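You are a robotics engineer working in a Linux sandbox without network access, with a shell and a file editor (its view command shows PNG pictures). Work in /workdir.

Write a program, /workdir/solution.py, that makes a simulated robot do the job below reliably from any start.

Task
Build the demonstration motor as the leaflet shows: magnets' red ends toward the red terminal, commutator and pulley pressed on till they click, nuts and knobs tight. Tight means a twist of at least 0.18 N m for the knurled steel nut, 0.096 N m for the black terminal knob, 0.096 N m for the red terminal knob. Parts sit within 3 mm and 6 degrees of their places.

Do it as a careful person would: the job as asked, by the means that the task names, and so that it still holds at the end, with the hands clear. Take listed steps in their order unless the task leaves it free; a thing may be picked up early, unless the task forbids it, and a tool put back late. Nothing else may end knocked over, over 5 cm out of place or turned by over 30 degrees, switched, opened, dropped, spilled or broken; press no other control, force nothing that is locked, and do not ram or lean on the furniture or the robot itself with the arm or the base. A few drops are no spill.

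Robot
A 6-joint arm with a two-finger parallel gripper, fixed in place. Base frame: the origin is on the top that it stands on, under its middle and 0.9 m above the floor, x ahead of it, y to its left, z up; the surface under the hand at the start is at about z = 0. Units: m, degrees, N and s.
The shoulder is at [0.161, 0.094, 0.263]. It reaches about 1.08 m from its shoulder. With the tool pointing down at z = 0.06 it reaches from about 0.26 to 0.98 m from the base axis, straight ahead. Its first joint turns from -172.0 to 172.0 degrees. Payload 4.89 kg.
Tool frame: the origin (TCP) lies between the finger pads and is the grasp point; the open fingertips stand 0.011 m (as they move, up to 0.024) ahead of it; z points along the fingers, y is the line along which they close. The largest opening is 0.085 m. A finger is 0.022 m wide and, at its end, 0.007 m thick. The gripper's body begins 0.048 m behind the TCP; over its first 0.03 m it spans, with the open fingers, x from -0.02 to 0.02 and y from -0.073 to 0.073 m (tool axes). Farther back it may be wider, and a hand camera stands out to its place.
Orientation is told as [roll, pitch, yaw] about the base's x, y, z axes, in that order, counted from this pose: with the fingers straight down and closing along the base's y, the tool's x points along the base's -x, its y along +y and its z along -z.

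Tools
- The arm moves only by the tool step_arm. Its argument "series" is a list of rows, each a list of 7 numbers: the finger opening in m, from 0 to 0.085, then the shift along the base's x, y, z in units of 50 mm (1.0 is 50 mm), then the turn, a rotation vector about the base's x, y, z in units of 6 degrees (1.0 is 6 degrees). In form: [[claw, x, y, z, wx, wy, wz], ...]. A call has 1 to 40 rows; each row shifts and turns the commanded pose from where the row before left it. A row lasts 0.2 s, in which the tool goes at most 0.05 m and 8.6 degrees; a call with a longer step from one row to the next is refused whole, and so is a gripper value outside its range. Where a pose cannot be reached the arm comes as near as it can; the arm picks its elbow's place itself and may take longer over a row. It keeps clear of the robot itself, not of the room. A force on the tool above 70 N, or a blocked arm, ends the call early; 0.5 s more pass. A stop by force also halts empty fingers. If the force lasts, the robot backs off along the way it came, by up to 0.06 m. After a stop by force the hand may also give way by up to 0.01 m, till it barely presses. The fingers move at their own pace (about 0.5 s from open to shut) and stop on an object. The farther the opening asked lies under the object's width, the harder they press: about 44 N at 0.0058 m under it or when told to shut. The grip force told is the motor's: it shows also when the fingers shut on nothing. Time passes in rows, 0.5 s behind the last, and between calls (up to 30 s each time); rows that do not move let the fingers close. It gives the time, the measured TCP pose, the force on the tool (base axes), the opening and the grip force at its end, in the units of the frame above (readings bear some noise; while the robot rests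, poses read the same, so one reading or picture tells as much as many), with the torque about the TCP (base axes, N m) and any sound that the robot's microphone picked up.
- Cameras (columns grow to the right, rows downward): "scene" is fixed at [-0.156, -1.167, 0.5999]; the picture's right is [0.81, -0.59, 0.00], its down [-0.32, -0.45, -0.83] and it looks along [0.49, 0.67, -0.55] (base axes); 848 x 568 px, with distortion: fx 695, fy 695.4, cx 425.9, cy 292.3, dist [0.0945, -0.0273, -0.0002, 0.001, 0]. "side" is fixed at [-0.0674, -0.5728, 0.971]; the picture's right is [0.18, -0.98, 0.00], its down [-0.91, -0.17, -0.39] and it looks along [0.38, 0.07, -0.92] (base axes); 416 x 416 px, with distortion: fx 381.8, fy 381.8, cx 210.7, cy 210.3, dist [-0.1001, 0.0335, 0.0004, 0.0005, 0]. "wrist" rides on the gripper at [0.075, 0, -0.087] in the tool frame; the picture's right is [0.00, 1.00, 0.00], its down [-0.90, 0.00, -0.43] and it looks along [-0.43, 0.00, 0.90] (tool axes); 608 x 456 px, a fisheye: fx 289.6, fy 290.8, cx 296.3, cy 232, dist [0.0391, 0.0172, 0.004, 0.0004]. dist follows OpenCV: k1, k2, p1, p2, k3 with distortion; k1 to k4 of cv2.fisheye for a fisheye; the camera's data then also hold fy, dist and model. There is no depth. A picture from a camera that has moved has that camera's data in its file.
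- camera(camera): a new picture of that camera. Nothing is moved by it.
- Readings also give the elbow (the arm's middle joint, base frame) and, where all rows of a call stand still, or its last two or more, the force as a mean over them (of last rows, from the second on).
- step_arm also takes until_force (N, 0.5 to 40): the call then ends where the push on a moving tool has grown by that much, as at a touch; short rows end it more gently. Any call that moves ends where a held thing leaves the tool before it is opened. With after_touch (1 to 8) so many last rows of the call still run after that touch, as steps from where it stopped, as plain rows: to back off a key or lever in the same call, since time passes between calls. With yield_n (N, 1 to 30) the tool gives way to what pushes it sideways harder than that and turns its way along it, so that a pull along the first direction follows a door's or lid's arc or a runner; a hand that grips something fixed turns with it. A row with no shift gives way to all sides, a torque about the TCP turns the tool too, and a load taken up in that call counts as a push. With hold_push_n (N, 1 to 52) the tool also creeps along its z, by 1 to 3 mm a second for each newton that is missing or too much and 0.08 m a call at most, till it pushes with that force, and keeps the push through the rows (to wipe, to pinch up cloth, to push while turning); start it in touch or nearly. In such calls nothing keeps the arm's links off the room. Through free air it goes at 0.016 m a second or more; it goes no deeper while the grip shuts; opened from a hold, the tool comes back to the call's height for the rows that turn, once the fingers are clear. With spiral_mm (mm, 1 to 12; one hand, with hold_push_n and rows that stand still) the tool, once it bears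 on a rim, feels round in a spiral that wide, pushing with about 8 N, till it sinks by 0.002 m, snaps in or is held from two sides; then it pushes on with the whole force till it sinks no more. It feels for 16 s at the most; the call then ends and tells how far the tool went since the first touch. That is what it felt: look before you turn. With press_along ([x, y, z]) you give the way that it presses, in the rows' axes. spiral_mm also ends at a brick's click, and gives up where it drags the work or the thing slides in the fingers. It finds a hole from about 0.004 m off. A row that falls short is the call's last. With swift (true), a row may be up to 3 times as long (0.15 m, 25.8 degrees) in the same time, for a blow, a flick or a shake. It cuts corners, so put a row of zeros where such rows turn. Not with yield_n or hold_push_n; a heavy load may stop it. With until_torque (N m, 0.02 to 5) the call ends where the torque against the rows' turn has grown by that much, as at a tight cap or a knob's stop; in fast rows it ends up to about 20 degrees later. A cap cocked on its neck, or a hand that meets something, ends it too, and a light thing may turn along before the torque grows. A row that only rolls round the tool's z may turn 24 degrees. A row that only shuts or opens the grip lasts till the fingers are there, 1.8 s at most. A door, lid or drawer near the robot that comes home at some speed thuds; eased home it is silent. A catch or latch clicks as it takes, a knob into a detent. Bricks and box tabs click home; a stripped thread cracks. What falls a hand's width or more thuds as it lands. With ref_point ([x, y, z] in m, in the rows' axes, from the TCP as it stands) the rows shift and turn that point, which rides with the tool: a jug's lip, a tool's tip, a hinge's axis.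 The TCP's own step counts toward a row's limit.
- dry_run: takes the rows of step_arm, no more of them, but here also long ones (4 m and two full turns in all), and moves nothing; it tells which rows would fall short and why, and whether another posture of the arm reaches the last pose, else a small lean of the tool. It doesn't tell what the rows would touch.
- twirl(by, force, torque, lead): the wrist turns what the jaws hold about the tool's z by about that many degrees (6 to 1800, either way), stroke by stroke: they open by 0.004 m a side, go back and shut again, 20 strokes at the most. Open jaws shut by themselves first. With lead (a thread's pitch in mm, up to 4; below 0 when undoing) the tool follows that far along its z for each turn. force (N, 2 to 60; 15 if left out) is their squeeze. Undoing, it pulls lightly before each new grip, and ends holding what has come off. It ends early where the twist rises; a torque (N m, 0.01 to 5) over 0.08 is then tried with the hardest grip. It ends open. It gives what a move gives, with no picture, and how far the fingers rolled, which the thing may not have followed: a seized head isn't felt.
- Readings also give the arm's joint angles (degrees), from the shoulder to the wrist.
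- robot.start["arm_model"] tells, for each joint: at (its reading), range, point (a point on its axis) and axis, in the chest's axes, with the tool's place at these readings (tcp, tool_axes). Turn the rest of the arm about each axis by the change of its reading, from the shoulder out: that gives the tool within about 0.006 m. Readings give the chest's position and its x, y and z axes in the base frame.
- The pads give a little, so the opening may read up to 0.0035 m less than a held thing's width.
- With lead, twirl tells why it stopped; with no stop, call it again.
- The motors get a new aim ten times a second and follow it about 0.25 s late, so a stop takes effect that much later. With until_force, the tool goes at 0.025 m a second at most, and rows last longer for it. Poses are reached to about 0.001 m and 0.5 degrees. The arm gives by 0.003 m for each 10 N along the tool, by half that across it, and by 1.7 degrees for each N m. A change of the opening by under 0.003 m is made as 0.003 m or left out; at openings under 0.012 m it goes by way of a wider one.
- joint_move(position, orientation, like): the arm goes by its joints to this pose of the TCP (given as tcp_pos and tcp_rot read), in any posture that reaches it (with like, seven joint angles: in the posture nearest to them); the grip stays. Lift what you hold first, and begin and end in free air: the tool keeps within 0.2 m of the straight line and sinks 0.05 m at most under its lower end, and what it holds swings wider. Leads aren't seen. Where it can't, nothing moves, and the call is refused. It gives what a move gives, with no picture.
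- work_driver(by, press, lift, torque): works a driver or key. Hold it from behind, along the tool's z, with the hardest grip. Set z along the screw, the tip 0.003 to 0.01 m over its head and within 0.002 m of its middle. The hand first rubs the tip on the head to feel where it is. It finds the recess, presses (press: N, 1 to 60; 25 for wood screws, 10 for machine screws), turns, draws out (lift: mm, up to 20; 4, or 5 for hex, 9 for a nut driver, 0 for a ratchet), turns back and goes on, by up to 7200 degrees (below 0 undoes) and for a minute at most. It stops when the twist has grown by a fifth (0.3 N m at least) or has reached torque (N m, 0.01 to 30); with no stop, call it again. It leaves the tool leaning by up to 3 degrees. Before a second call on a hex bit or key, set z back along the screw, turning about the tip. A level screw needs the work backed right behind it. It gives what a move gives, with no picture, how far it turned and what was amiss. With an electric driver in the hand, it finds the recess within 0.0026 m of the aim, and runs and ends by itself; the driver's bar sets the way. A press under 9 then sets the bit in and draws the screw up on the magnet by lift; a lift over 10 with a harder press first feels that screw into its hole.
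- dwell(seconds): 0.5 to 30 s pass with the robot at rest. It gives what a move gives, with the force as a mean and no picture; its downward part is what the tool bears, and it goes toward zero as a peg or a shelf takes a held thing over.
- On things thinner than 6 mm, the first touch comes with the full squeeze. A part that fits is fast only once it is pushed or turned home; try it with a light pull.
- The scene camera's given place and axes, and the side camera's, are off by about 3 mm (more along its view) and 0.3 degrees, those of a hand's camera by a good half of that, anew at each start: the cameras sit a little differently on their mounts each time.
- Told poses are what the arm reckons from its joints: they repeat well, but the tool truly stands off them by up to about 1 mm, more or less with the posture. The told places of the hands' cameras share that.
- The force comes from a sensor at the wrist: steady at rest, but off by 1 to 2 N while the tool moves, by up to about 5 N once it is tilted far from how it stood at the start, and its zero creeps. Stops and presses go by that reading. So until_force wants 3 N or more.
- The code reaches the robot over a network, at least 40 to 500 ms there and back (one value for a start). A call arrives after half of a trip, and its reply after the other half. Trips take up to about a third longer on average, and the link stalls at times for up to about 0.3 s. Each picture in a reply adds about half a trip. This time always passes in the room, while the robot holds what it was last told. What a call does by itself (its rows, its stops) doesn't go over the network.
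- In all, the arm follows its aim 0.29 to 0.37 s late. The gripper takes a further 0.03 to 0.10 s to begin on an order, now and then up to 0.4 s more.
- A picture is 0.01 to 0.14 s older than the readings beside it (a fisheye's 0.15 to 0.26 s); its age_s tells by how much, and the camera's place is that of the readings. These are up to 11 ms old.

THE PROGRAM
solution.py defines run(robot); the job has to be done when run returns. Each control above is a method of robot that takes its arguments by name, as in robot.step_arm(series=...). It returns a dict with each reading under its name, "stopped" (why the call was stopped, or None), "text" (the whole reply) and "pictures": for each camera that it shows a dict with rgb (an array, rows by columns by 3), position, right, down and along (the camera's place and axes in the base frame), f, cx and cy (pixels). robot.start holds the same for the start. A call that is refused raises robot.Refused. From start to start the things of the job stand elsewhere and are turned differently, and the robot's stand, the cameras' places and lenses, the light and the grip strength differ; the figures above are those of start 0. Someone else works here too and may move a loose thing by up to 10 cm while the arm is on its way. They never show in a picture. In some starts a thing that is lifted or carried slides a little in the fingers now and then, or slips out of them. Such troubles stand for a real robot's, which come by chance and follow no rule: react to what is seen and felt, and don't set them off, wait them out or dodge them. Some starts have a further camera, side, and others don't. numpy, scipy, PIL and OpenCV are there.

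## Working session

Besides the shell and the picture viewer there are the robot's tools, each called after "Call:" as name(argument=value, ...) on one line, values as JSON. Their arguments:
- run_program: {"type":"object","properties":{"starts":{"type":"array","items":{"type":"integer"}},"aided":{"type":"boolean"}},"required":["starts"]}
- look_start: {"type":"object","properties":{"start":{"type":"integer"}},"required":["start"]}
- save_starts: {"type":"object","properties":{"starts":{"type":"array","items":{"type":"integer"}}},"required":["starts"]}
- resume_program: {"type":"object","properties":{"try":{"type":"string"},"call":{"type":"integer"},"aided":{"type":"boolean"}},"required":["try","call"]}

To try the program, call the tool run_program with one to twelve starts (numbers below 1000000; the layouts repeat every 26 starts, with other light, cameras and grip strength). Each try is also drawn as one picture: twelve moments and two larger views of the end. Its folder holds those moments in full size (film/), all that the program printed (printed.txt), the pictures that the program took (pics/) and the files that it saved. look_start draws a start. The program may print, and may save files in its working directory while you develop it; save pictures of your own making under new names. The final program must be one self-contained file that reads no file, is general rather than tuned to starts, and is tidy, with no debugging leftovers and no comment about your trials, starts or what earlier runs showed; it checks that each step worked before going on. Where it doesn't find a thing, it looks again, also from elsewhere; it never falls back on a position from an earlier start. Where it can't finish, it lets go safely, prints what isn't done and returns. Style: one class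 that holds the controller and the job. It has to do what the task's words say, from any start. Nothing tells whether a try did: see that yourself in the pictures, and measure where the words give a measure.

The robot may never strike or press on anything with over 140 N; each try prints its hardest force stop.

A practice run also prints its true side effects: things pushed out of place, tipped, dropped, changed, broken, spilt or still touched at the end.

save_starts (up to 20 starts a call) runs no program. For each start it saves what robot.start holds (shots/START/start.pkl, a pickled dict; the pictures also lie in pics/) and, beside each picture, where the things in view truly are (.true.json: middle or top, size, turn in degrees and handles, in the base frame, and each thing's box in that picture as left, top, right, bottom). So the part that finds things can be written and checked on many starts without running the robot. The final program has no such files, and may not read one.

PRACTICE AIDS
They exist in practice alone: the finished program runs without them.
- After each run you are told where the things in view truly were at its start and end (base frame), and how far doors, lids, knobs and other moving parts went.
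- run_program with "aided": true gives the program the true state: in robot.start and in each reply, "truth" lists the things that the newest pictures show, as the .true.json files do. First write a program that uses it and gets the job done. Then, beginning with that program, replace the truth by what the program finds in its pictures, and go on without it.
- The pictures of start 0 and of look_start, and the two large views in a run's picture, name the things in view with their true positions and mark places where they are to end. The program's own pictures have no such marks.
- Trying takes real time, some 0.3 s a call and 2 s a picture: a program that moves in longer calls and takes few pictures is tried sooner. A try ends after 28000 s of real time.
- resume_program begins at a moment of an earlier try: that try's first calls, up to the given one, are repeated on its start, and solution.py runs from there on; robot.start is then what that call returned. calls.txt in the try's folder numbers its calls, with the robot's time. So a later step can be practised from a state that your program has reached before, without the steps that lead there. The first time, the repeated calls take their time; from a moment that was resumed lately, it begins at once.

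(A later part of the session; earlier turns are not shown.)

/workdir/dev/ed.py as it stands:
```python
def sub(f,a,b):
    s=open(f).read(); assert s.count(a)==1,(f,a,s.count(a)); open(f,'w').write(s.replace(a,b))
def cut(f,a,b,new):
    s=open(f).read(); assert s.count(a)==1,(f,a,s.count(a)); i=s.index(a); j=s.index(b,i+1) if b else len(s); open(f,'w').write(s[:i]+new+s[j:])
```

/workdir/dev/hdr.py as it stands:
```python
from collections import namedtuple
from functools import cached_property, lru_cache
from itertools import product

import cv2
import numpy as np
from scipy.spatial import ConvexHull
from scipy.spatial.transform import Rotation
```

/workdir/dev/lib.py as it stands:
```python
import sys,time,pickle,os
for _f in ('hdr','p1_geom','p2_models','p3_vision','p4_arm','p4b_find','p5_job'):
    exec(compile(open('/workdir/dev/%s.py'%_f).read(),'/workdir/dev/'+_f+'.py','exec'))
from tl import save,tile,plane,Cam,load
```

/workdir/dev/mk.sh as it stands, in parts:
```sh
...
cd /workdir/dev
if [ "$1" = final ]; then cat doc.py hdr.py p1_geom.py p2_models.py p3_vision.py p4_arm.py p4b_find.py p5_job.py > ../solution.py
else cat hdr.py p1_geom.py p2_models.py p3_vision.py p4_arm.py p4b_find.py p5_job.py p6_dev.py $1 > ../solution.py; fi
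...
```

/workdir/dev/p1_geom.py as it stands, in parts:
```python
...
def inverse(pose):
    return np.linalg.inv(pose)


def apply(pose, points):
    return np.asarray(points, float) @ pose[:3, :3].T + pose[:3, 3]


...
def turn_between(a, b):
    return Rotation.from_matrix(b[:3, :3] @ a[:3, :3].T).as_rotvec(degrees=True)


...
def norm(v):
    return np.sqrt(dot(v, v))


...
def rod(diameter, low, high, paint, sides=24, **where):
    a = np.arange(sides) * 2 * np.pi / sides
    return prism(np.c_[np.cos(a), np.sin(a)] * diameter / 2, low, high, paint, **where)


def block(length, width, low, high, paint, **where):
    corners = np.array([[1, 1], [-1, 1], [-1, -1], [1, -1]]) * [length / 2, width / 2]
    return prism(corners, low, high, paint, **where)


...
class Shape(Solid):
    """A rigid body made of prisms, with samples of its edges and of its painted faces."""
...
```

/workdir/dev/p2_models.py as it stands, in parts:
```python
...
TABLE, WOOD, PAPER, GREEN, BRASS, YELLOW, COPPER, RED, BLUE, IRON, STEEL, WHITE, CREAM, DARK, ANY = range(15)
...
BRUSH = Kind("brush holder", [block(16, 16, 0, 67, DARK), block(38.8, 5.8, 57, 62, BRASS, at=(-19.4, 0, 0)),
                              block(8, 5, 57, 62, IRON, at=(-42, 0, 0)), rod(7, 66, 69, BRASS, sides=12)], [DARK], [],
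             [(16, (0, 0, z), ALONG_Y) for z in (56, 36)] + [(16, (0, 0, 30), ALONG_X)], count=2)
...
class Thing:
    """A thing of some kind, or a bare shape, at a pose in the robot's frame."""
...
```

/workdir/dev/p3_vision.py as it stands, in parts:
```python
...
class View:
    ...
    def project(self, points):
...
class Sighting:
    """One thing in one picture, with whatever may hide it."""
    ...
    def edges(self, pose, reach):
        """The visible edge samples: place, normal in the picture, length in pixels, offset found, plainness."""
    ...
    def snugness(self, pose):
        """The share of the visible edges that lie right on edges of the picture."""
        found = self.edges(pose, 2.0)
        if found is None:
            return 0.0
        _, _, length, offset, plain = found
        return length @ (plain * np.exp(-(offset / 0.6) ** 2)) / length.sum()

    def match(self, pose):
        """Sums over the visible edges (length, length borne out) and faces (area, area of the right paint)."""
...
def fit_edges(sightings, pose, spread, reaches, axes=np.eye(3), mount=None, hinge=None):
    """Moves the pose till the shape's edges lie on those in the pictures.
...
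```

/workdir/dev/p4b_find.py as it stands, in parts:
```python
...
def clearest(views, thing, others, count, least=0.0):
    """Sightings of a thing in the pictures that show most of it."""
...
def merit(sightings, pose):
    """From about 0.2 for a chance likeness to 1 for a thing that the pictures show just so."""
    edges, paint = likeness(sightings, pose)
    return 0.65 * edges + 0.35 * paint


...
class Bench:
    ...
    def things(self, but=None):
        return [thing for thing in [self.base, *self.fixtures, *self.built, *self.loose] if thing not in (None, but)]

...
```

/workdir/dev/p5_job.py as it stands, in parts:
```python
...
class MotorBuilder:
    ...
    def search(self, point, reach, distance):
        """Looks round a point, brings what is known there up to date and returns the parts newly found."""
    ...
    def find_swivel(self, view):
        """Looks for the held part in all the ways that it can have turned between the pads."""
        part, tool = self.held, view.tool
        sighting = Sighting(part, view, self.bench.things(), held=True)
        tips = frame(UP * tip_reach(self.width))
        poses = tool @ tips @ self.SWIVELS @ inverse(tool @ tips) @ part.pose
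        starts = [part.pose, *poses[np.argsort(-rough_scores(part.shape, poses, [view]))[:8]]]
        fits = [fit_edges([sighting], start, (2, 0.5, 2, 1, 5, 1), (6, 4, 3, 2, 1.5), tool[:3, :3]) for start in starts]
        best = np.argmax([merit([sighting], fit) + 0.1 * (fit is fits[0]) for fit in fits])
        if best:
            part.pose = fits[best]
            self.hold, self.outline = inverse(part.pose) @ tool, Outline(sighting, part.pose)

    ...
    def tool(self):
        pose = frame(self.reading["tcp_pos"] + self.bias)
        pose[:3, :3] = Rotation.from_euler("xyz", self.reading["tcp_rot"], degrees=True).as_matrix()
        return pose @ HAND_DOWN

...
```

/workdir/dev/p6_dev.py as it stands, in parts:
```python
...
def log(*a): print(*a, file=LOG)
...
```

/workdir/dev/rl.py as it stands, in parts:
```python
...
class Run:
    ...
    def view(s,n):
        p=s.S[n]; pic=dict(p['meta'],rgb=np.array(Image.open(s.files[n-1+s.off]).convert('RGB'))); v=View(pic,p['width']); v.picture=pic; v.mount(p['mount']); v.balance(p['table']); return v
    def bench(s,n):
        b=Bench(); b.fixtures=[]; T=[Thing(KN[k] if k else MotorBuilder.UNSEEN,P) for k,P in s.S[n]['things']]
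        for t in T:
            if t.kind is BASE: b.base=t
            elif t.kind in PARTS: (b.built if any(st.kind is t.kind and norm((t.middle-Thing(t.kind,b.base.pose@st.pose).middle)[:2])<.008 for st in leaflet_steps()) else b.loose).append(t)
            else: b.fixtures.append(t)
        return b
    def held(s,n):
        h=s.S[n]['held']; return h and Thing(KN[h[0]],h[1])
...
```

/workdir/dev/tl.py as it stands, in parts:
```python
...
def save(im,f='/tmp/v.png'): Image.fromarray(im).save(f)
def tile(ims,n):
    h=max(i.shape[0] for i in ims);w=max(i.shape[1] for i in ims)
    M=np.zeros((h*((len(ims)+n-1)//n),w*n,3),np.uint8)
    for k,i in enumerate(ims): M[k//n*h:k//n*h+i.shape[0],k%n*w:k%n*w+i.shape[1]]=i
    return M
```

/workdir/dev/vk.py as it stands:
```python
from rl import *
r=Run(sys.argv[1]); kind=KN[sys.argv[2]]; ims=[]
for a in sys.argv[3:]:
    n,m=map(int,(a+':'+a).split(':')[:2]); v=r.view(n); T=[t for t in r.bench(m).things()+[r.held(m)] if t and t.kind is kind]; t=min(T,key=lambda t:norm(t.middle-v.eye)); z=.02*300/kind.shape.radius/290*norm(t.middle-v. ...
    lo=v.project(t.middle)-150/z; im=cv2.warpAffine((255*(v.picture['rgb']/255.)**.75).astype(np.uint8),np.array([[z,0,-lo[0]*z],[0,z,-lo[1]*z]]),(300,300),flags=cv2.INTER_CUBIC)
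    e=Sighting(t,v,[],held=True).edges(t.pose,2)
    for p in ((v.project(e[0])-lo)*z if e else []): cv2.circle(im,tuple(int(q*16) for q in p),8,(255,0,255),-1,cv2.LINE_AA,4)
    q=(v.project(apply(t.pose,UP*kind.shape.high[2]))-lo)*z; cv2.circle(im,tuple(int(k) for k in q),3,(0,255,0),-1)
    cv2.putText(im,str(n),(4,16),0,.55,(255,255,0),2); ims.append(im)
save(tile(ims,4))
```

View /tmp/v.png

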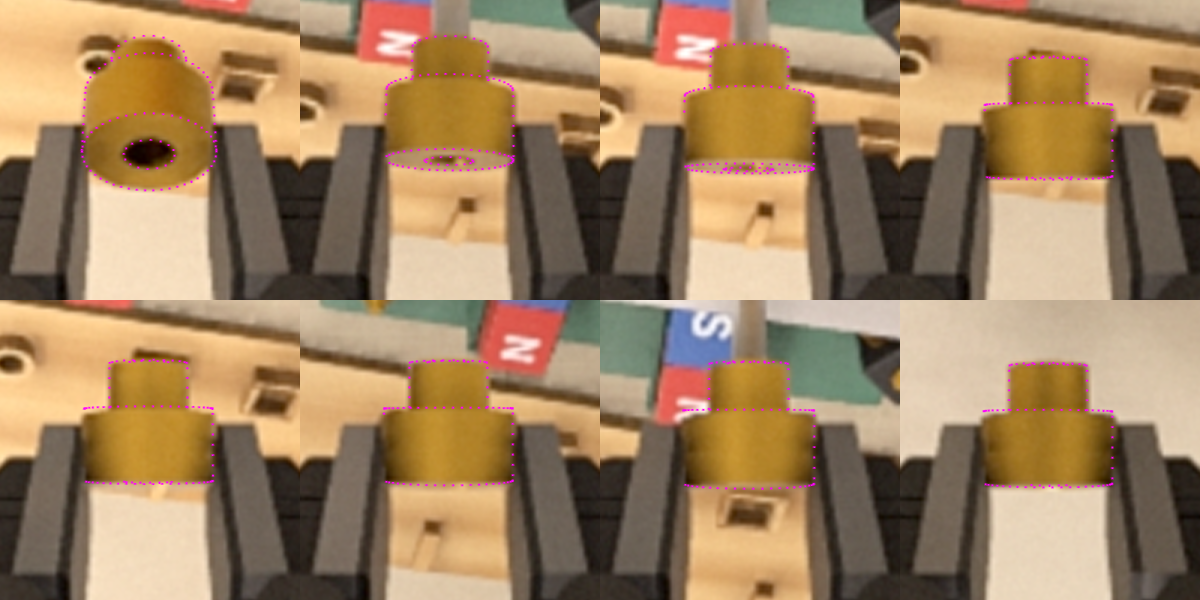

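```bash
cd /workdir/dev; cat > t12.py <<'E'
from rl import *
for name in sys.argv[1:]:
  r=Run(name); cnt=0
  for n in sorted(r.S):
    h=r.held(n)
    if not h: continue
    M=r.M(n); v=r.view(n); M.held=h; M.width=r.S[n]['width']; M.hold=inverse(h.pose)@v.tool; p0=h.pose.copy(); M.find_swivel(v); cnt+=1
    sg=Sighting(h,v,M.bench.things(),held=True)
    if not np.allclose(p0,h.pose): print(name,n,r.S[n]['who'][-2],h.kind.name,(v.tool[:3,:3].T@turn_between(p0,h.pose)).round(),(v.tool[:3,:3].T@(h.middle-apply(p0,h.shape.middle))*1000).round(),'merit %.2f -> %.2f'%(merit([sg],p0),merit([sg],h.pose)))
  print(name,cnt)
E
(python3 t12.py 026_start27 026_start4 027_start7 > /tmp/a.txt & python3 t12.py 027_start20 027_start5 026_start0 > /tmp/b.txt; wait); cat /tmp/a.txt /tmp/b.txt
```

```text
026_start27 19 take_aim bearing cup [  0. -29.   0.] [-9.  0.  4.] merit 0.38 -> 0.55
026_start27 77 pick brush holder [-0. -1. -0.] [-5. -0.  4.] merit 0.70 -> 0.79
026_start27 67
026_start4 39 take_aim pole shoe [ -0. -29.  -0.] [-12.   0.  -6.] merit 0.48 -> 0.70
026_start4 95 pick brush holder [-1. -0. -1.] [-3.  0.  3.] merit 0.70 -> 0.77
026_start4 102 pick brush holder [-1. -0. -0.] [-3.  0.  3.] merit 0.73 -> 0.79
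026_start4 70
027_start7 69
027_start20 98 lower brush holder [-0. -1. -0.] [-7.  0.  5.] merit 0.58 -> 0.77
027_start20 74
027_start5 32 lower pole shoe [  0. -30.  -1.] [-11.   1.  -9.] merit 0.45 -> 0.59
027_start5 99 pick brush holder [ 0. -1. -0.] [-5. -0.  5.] merit 0.67 -> 0.72
027_start5 105 pick brush holder [-0. -2.  0.] [-5.  0.  4.] merit 0.69 -> 0.73
027_start5 71
026_start0 82 pick brush holder [ 0. -1.  0.] [-4.  0.  4.] merit 0.72 -> 0.79
026_start0 85 lower brush holder [ 1. -1. -0.] [-7. -0.  7.] merit 0.65 -> 0.77
026_start0 88 pick brush holder [-0. -2. -0.] [-5.  0.  4.] merit 0.73 -> 0.80
026_start0 91 lower brush holder [-0. -1.  0.] [-5. -0.  4.] merit 0.71 -> 0.77
026_start0 62
```

```bash
cd /workdir/dev; python3 - <<'E'
from ed import *
sub('p5_job.py','merit([sighting], fit) + 0.1 * (fit is fits[0])','merit([sighting], fit) + 0.25 * (fit is fits[0])')
E
cat > stat.py <<'E'
import re,sys,glob,collections
D=collections.OrderedDict()
for f in sorted(sum((glob.glob('/workdir/runs/%s*/log.txt'%a) for a in sys.argv[1:]),[])):
    buf=[]
    for l in open(f):
        m=re.match(r'== t\d+ \[.*\] (.*): done',l)
        if m:
            sp=[x for x in buf if "'spiral_mm'" in x]; last=[x for x in buf if 'lower/feel' in x]
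            p=re.search(r'part \[(.*?)\]',last[-1]).group(1).split() if last else []
            D.setdefault(m.group(1),[]).append('%s%s'%('*'*len(sp),'(%s)'%','.join(p) if sp else '.')); buf=[]
        else: buf.append(l)
for k,v in D.items(): print('%-20s'%k,' '.join(v))
E
mv stat.py spirals.py; python3 spirals.py 024 026 027
```

```text
bearing cup          . . . . . . . . . . . .
first pole shoe      . *(31.,0.2,21.2) . *(31.4,-0.3,19.1) . . *(31.,1.6,66.8) . *(30.8,-0.,19.4) . . .
second pole shoe     *(-30.8,-0.2,20.1) *(-30.1,0.8,20.9) *(-29.4,-0.3,20.2) *(-29.9,-0.3,20.8) . *(-29.9,-0.1,21.) *(-29.8,-0.5,20.5) . *(-29.3,-0.1,20.) *(-30.2,-0.4,21.5) *(-30.8,-0.5,19.8) .
first magnet         *(75.5,-0.3,37.9) *(75.3,0.1,38.9) *(75.7,-2.,37.7) *(76.2,0.2,36.6) *(75.7,0.,37.9) *(74.6,-1.4,38.6) *(75.4,-0.5,38.1) *(75.7,0.3,39.2) *(75.4,0.8,38.2) . . .
second magnet        *(-74.2,-0.5,38.) *(-75.4,0.,39.4) *(-75.8,-0.5,39.5) . . . . *(-75.3,-0.,39.3) *(-75.3,-0.3,37.3) *(-76.5,-0.8,39.2) *(-74.5,2.5,37.9) .
rotor                . . . . . . . . . . . .
commutator           . . . . . . . . . . .
first brush holder   *(36.5,44.,20.9) . *(38.,45.9,21.8) . *(35.4,41.3,19.1) *(35.2,41.8,19.1) . *(36.1,44.,19.4) . . *(35.6,43.5,19.9)
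second brush holder  . *(-36.5,-41.7,20.7) . . *(-36.3,-43.6,21.5) . . . . *(-34.9,-42.3,20.2) *(-34.,-40.9,19.2)
first pillar         *(1.,51.7,20.1) . . . *(-0.4,52.4,20.) . *(0.9,52.2,19.9) . . . *(0.4,51.5,19.7)
second pillar        . . . . . . . *(0.3,-51.7,19.6) . . *(2.7,-53.6,19.4)
bridge               . . . . *(0.9,0.1,98.2) *(0.5,-0.2,97.9) . . . .
flanged bush         . *(1.8,1.2,96.8) . *(-0.5,-0.7,97.9) . *(1.5,-0.8,97.4) . **********(0.9,1.5,95.2) *(0.2,-1.,97.8) *(0.8,-0.9,97.8)
first nut            . . . . . . *(0.4,51.9,111.6) . .
second nut           . *(0.4,-51.8,109.4) . . . . . . .
pulley               . . . . . . . . .
red knob             . *(96.8,-47.8,34.9) . . . *(96.2,-47.6,34.7) . .
black knob           *(-96.6,-48.9,34.5) *(-97.7,-48.1,33.8) . *(-95.3,-48.2,36.9) *(-95.8,-48.1,33.7) . . *(-95.8,-47.7,35.8)
```

```bash
cd /workdir/dev; python3 vk.py 027_start5 "brush holder" 98 99 100 101 102 103 104 105; python3 - <<'E'
import cv2
im=cv2.imread('/tmp/v.png'); print(im.shape)
E
cat > t13.py <<'E'
from rl import *
r=Run('027_start5'); ims=[]
for n in (98,99,104,105,101,103):
    v=r.view(n); T=[t for t in r.bench(n).things()+[r.held(n)] if t and t.kind is BRUSH]; t=min(T,key=lambda t:norm(t.middle-v.tool[:3,3])); c=apply(t.pose,[-.012,0,.055]); z=norm(c-v.eye)/.1*1.9
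    lo=v.project(c)-200/z; im=cv2.warpAffine((255*(v.picture['rgb']/255.)**.6).astype(np.uint8),np.array([[z,0,-lo[0]*z],[0,z,-lo[1]*z]]),(400,400),flags=cv2.INTER_CUBIC)
    e=Sighting(t,v,[],held=True).edges(t.pose,2)
    for p in ((v.project(e[0])-lo)*z if e else []): cv2.circle(im,tuple(int(q*16) for q in p),8,(255,0,255),-1,cv2.LINE_AA,4)
    ims.append(im)
save(tile(ims,3))
E
python3 t13.py; cat dimfit.py | head -50
```

```text
(600, 1200, 3)
import pickle,sys
exec(open('/workdir/dev/hdr.py').read()+open('/workdir/dev/p1_geom.py').read())
from tl import *
L=pickle.load(open('/workdir/runs/006_start0/log.pkl','rb'))
import os
def mk(d,off=None):
    c=Cam(d); c.img=cv2.GaussianBlur(c.rgb.astype(np.float32),(0,0),0.5); c.o0,c.R0=c.o.copy(),c.R.copy()
    dark=(c.rgb.max(2)<70).astype(np.uint8)
    c.mask=np.ones(dark.shape,bool)
    if c.fish:
        ref=Cam(L['open85']).rgb.max(2)<95; ref[:270]=0
        ref=cv2.morphologyEx(ref.astype(np.uint8),cv2.MORPH_CLOSE,np.ones((15,15)))
        yy,xx=np.mgrid[:456,:608]
        c.mask=(cv2.dilate(ref,np.ones((11,11)))==0)&(np.hypot(xx-296,yy-232)<315)
        if off is not None: setoff(c,off)
    return c
def setoff(c,off):
    c.o=c.o0+c.R0@off[:3]; c.R=c.R0@cv2.Rodrigues(off[3:])[0]
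def measure(sh,T,c,reach,occ=()):
    eye=apply(inverse(T),c.o); i=sh.drawn_edges(eye)
    X=apply(T,sh.edges['point'][i]); 
    ok=np.ones(len(i),bool)
    for s2,T2 in occ: ok&=~s2.hides(apply(inverse(T2),X),apply(inverse(T2),c.o))
    uv=c.proj(X); t=c.proj(X+sh.edges['run'][i]@T[:3,:3].T)-uv; w=norm(t); n=unit(t)[:,::-1]*[1,-1]
    ok&=(uv[:,0]>4)&(uv[:,0]<c.rgb.shape[1]-5)&(uv[:,1]>4)&(uv[:,1]<c.rgb.shape[0]-5)
    ok[ok]&=c.mask[uv[ok,1].astype(int),uv[ok,0].astype(int)]
    i,uv,n,w=i[ok],uv[ok],n[ok],w[ok]
    if not len(i): return i,uv,n,w
    s=np.arange(-reach-1,reach+1.01,0.25)
    q=(uv[:,None]+s[None,:,None]*n[:,None]).astype(np.float32)
    pr=cv2.remap(c.img,q[...,0],q[...,1],cv2.INTER_CUBIC)
    g=norm(pr[:,4:]-pr[:,:-4]); s=s[2:-2]
    pk=(g[:,1:-1]>=g[:,:-2])&(g[:,1:-1]>g[:,2:])
    sc=np.where(pk,np.sqrt(g[:,1:-1])*np.exp(-0.5*(s[1:-1]/reach*1.5)**2),0); k=sc.argmax(1)+1; a=np.arange(len(k))
    den=g[a,k-1]-2*g[a,k]+g[a,k+1]; d=s[k]+0.125*(g[a,k-1]-g[a,k+1])/np.minimum(den,-1e-6)*(sc.max(1)>0)
    w=np.minimum(w,3)*np.clip((g[a,k]-5)/20,0,1)*(sc.max(1)>0)
    return i,uv+d[:,None]*n,n,w
def dimfit(build,dims,free,T,cams,off=None,fitcam=False,dof=(1,1,1,0,0,1),sched=(5,4,3,2,2,1.5,1.5),occ=(),step=1.5,verbose=True):
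    dims=dict(dims); off=np.zeros(6) if off is None else off.copy(); T=T.copy()
    for reach in sched:
        sh=Shape(build(dims),step)
        for c in cams:
            if c.fish: setoff(c,off)
        M=[measure(sh,T,c,reach,occ) for c in cams]
        def res(P,T): return np.concatenate([((c.proj(apply(T,P[m[0]]))-m[1])*m[2]).sum(1) for c,m in zip(cams,M)])
        P=sh.edges['point']; r=res(P,T); w=np.concatenate([m[3] for m in M]); J=[]; pri=[]
        for k in range(6):
            d=np.zeros(6); d[k]=1e-5; J.append((res(P,shifted(turned(T,np.degrees(d[3:]),T[:3,3]),d[:3]))-r)/1e-5*dof[k]); pri.append(1e2)
        for k in range(6):
            d=off.copy(); d[k]+=1e-5
```

View /tmp/v.png

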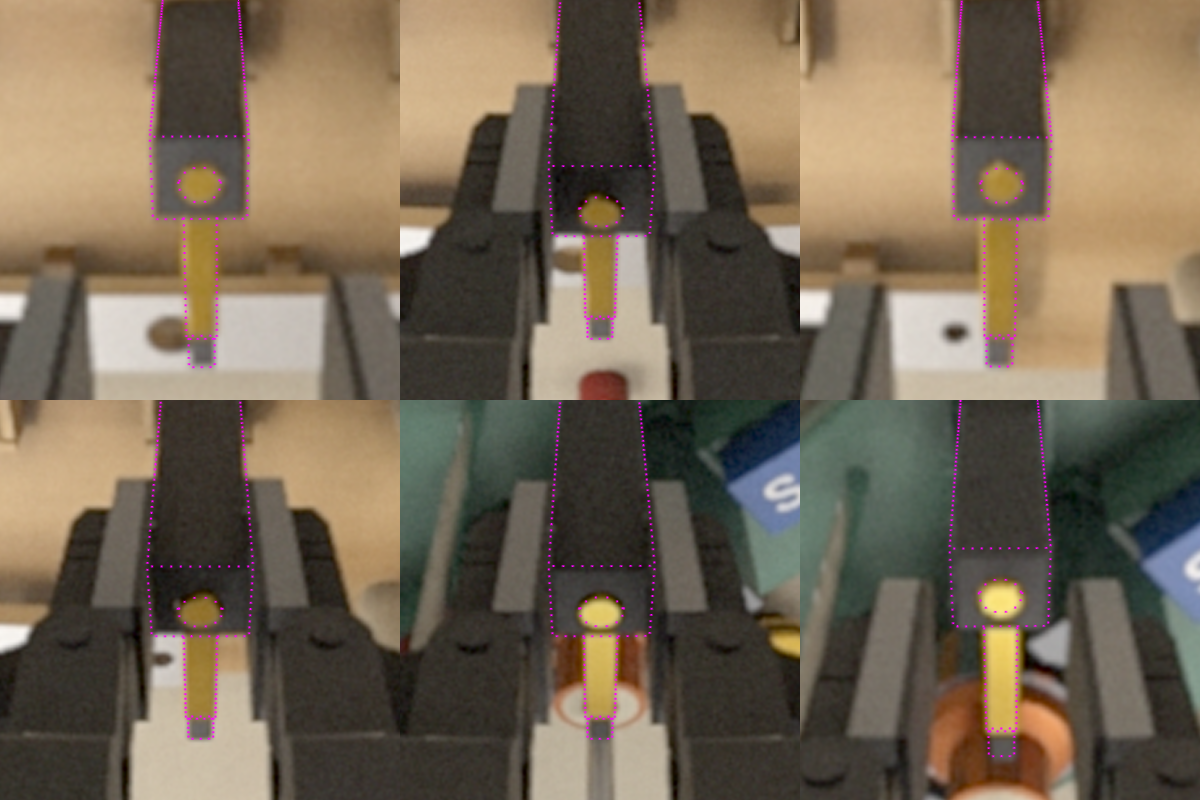

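```bash
cd /workdir/dev; cat > t14.py <<'E'
from rl import *
def build(d):
    return Shape([block(d['l'],d['w'],0,d['h'],DARK),block(d['a'],d['aw'],d['a0'],d['a1'],BRASS,at=(-d['a']/2,0,0)),block(d['t']-d['a']+1,d['tw'],d['t0'],d['t1'],IRON,at=(-(d['t']+d['a']-1)/2,0,0)),rod(d['d'],60,d['H'],BRASS,sides=12)],2)
d=dict(l=16,w=16,h=67,a=38.8,aw=5.8,a0=57,a1=62,t=46,tw=5,t0=57,t1=62,d=7,H=69)
D=[]
for name in ('027_start5','027_start20','027_start22','026_start4'):
    r=Run(name); first=min(n for n in r.S if r.held(n) and r.held(n).kind is BRUSH)
    b=r.bench(first-1)
    for t in [t for t in b.loose if t.kind is BRUSH]:
        ns=[n for n in r.S if 7<=n<=first and (n<16 or n>=first-1)]; V=[r.view(n) for n in ns]
        vs=[s.view for s in clearest(V,t,b.things(but=t),5,least=.5)]; P=t.pose.copy(); P[2,3]=.009
        D.append([P,vs]); print(name,[round(norm(v.eye-t.middle),2) for v in vs])
def score(d,refit=False):
    sh=build(d); tot=0
    for e in D:
        sg=[Sighting(Thing(sh,e[0]),v,[]) for v in e[1]]
        p=fit_edges(sg,e[0],(2,2,.3,0,0,2),(2,1.5))
        if refit: e[0]=p
        tot+=np.mean([s.snugness(p) for s in sg])
    return tot/len(D)
for step in (1,.5):
    best=score(d,True)
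    for k in d:
        for sgn in (1,-1):
            while (s:=score(dict(d,**{k:d[k]+sgn*step})))>best+.001: best=s; d[k]+=sgn*step
    print(round(best,3),d,flush=True)
E
timeout 550 python3 t14.py
```

```text
027_start5 [np.float64(0.16), np.float64(0.21), np.float64(0.27), np.float64(0.33)]
027_start5 [np.float64(0.17), np.float64(0.22), np.float64(0.26), np.float64(0.21), np.float64(0.57)]
027_start20 [np.float64(0.21), np.float64(0.16), np.float64(0.23), np.float64(0.23), np.float64(0.28)]
027_start20 [np.float64(0.21), np.float64(0.17), np.float64(0.22), np.float64(0.27), np.float64(0.48)]
027_start22 [np.float64(0.17), np.float64(0.22), np.float64(0.21), np.float64(0.27), np.float64(0.36)]
027_start22 [np.float64(0.21), np.float64(0.16), np.float64(0.28), np.float64(0.33), np.float64(0.24)]
026_start4 [np.float64(0.21), np.float64(0.16), np.float64(0.26), np.float64(0.27), np.float64(0.34)]
026_start4 [np.float64(0.17), np.float64(0.22), np.float64(0.23), np.float64(0.26), np.float64(0.47)]
0.502 {'l': 15, 'w': 16, 'h': 67, 'a': 38.8, 'aw': 5.8, 'a0': 56, 'a1': 62, 't': 46, 'tw': 5, 't0': 57, 't1': 62, 'd': 7, 'H': 69}
0.525 {'l': 14.5, 'w': 15.5, 'h': 67, 'a': 38.8, 'aw': 5.8, 'a0': 56.5, 'a1': 62, 't': 45.5, 'tw': 4.5, 't0': 57, 't1': 62, 'd': 7, 'H': 69}
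```

```bash
cd /workdir/dev; ls -la; wc -l hdr.py p*.py; cat mk.sh
```

```text
total 3784
drwxr-xr-x 2 agent agent    4096 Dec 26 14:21 .
drwxr-xr-x 8 agent agent    4096 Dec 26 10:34 ..
-rw-r--r-- 1 agent agent    1197 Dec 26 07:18 base.pkl
-rw-r--r-- 1 agent agent    3382 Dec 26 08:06 cal.pkl
-rw-r--r-- 1 agent agent    1614 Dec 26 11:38 data.py
-rw-r--r-- 1 agent agent    4393 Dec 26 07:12 dimfit.py
-rw-r--r-- 1 agent agent     346 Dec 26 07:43 e1.py
-rw-r--r-- 1 agent agent    1451 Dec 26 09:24 e10.py
-rw-r--r-- 1 agent agent     605 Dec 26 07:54 e2.py
-rw-r--r-- 1 agent agent     282 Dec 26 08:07 e3.py
-rw-r--r-- 1 agent agent     461 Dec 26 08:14 e4.py
-rw-r--r-- 1 agent agent     741 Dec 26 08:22 e5.py
-rw-r--r-- 1 agent agent     468 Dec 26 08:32 e6.py
-rw-r--r-- 1 agent agent     846 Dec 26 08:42 e7.py
-rw-r--r-- 1 agent agent     921 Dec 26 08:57 e8.py
-rw-r--r-- 1 agent agent     998 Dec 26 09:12 e9.py
-rw-r--r-- 1 agent agent     276 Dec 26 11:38 ed.py
-rw-r--r-- 1 agent agent    8254 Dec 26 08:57 exp0.py
-rw-r--r-- 1 agent agent     941 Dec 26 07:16 fitb2.py
-rw-r--r-- 1 agent agent    1579 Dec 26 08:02 fitb3.py
-rw-r--r-- 1 agent agent    1577 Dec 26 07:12 fitbase.py
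-rw-r--r-- 1 agent agent     767 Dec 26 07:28 fitobs.py
-rw-r--r-- 1 agent agent    1128 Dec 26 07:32 fitobs2.py
-rw-r--r-- 1 agent agent    1871 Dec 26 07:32 fitobs3.py
-rw-r--r-- 1 agent agent    1214 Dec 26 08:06 fitpaint.py
-rw-r--r-- 1 agent agent    3561 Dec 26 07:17 fitparts.py
-rw-r--r-- 1 agent agent    9244 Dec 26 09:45 furn.pkl
-rw-r--r-- 1 agent agent     822 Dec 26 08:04 gmm.py
-rw-r--r-- 1 agent agent     584 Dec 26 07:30 handchk.py
-rw-r--r-- 1 agent agent     228 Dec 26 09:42 hdr.py
-rw-r--r-- 1 agent agent    3266 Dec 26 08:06 label.py
-rw-r--r-- 1 agent agent     236 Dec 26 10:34 lib.py
-rwxr-xr-x 1 agent agent     386 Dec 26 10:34 mk.sh
-rw-r--r-- 1 agent agent     103 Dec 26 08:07 mke.sh
-rw-r--r-- 1 agent agent     441 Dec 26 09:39 mos2.py
-rw-r--r-- 1 agent agent     974 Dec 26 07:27 mosaic.py
-rw-r--r-- 1 agent agent    9963 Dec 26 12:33 p1_geom.py
-rw-r--r-- 1 agent agent   11723 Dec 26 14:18 p2_models.py
-rw-r--r-- 1 agent agent   16375 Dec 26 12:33 p3_vision.py
-rw-r--r-- 1 agent agent   10428 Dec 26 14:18 p4_arm.py
-rw-r--r-- 1 agent agent   17972 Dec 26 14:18 p4b_find.py
-rw-r--r-- 1 agent agent    5697 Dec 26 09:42 p4b_old.py
-rw-r--r-- 1 agent agent   40811 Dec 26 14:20 p5_job.py
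-rw-r--r-- 1 agent agent    6025 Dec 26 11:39 p6_dev.py
-rw-r--r-- 1 agent agent    1755 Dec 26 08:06 paints.txt
-rw-r--r-- 1 agent agent    1412 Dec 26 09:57 pul.py
-rw-r--r-- 1 agent agent    2410 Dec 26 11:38 rl.py
-rw-r--r-- 1 agent agent 3395787 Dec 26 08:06 samples.pkl
-rw-r--r-- 1 agent agent     917 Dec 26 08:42 showfit.py
-rw-r--r-- 1 agent agent    1390 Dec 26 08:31 slide.py
-rw-r--r-- 1 agent agent     621 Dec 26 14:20 spirals.py
-rw-r--r-- 1 agent agent    2949 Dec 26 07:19 survey0.py
-rw-r--r-- 1 agent agent    2213 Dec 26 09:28 t.py
-rw-r--r-- 1 agent agent     837 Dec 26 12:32 t1.py
-rw-r--r-- 1 agent agent     693 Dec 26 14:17 t10.py
-rw-r--r-- 1 agent agent     830 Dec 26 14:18 t11.py
-rw-r--r-- 1 agent agent     582 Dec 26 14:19 t12.py
-rw-r--r-- 1 agent agent     658 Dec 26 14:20 t13.py
-rw-r--r-- 1 agent agent    1349 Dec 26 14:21 t14.py
-rw-r--r-- 1 agent agent    1269 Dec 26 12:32 t2.py
-rw-r--r-- 1 agent agent     368 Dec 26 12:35 t3.py
-rw-r--r-- 1 agent agent     225 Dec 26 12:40 t4.py
-rw-r--r-- 1 agent agent    1106 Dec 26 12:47 t5.py
-rw-r--r-- 1 agent agent    1190 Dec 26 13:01 t6.py
-rw-r--r-- 1 agent agent    1756 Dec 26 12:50 t7.py
-rw-r--r-- 1 agent agent     301 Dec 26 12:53 t8.py
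-rw-r--r-- 1 agent agent     990 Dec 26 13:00 t9.py
-rw-r--r-- 1 agent agent    1571 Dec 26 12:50 tall.py
-rw-r--r-- 1 agent agent     669 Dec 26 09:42 tb.py
-rw-r--r-- 1 agent agent     761 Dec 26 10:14 tb2.py
-rw-r--r-- 1 agent agent     541 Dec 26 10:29 tc.py
-rw-r--r-- 1 agent agent    1409 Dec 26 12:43 tchain.py
-rw-r--r-- 1 agent agent    1539 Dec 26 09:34 tf.py
-rw-r--r-- 1 agent agent    2918 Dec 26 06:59 tl.py
-rw-r--r-- 1 agent agent    1471 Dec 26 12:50 tp.py
-rw-r--r-- 1 agent agent     679 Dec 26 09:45 tp2.py
-rw-r--r-- 1 agent agent     768 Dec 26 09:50 tp3.py
-rw-r--r-- 1 agent agent     838 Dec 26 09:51 tp4.py
-rw-r--r-- 1 agent agent     587 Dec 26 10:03 tp5.py
-rw-r--r-- 1 agent agent     513 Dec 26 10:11 tp6.py
-rw-r--r-- 1 agent agent    1233 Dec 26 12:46 tplan.py
-rw-r--r-- 1 agent agent     103 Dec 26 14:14 v.py
-rw-r--r-- 1 agent agent     361 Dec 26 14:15 vh.py
-rw-r--r-- 1 agent agent     876 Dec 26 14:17 vk.py
-rw-r--r-- 1 agent agent     772 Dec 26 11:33 x1.py
-rw-r--r-- 1 agent agent    1023 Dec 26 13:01 x2.py
-rw-r--r-- 1 agent agent     629 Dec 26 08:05 yel.py
     9 hdr.py
   242 p1_geom.py
   197 p2_models.py
   296 p3_vision.py
   190 p4_arm.py
   309 p4b_find.py
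   102 p4b_old.py
   775 p5_job.py
    73 p6_dev.py
    17 pul.py
  2210 total
#!/bin/bash
cd /workdir/dev
if [ "$1" = final ]; then cat doc.py hdr.py p1_geom.py p2_models.py p3_vision.py p4_arm.py p4b_find.py p5_job.py > ../solution.py
else cat hdr.py p1_geom.py p2_models.py p3_vision.py p4_arm.py p4b_find.py p5_job.py p6_dev.py $1 > ../solution.py; fi
python3 -m py_compile ../solution.py && python3 -m pyflakes ../solution.py 2>/dev/null; wc -l ../solution.py
```

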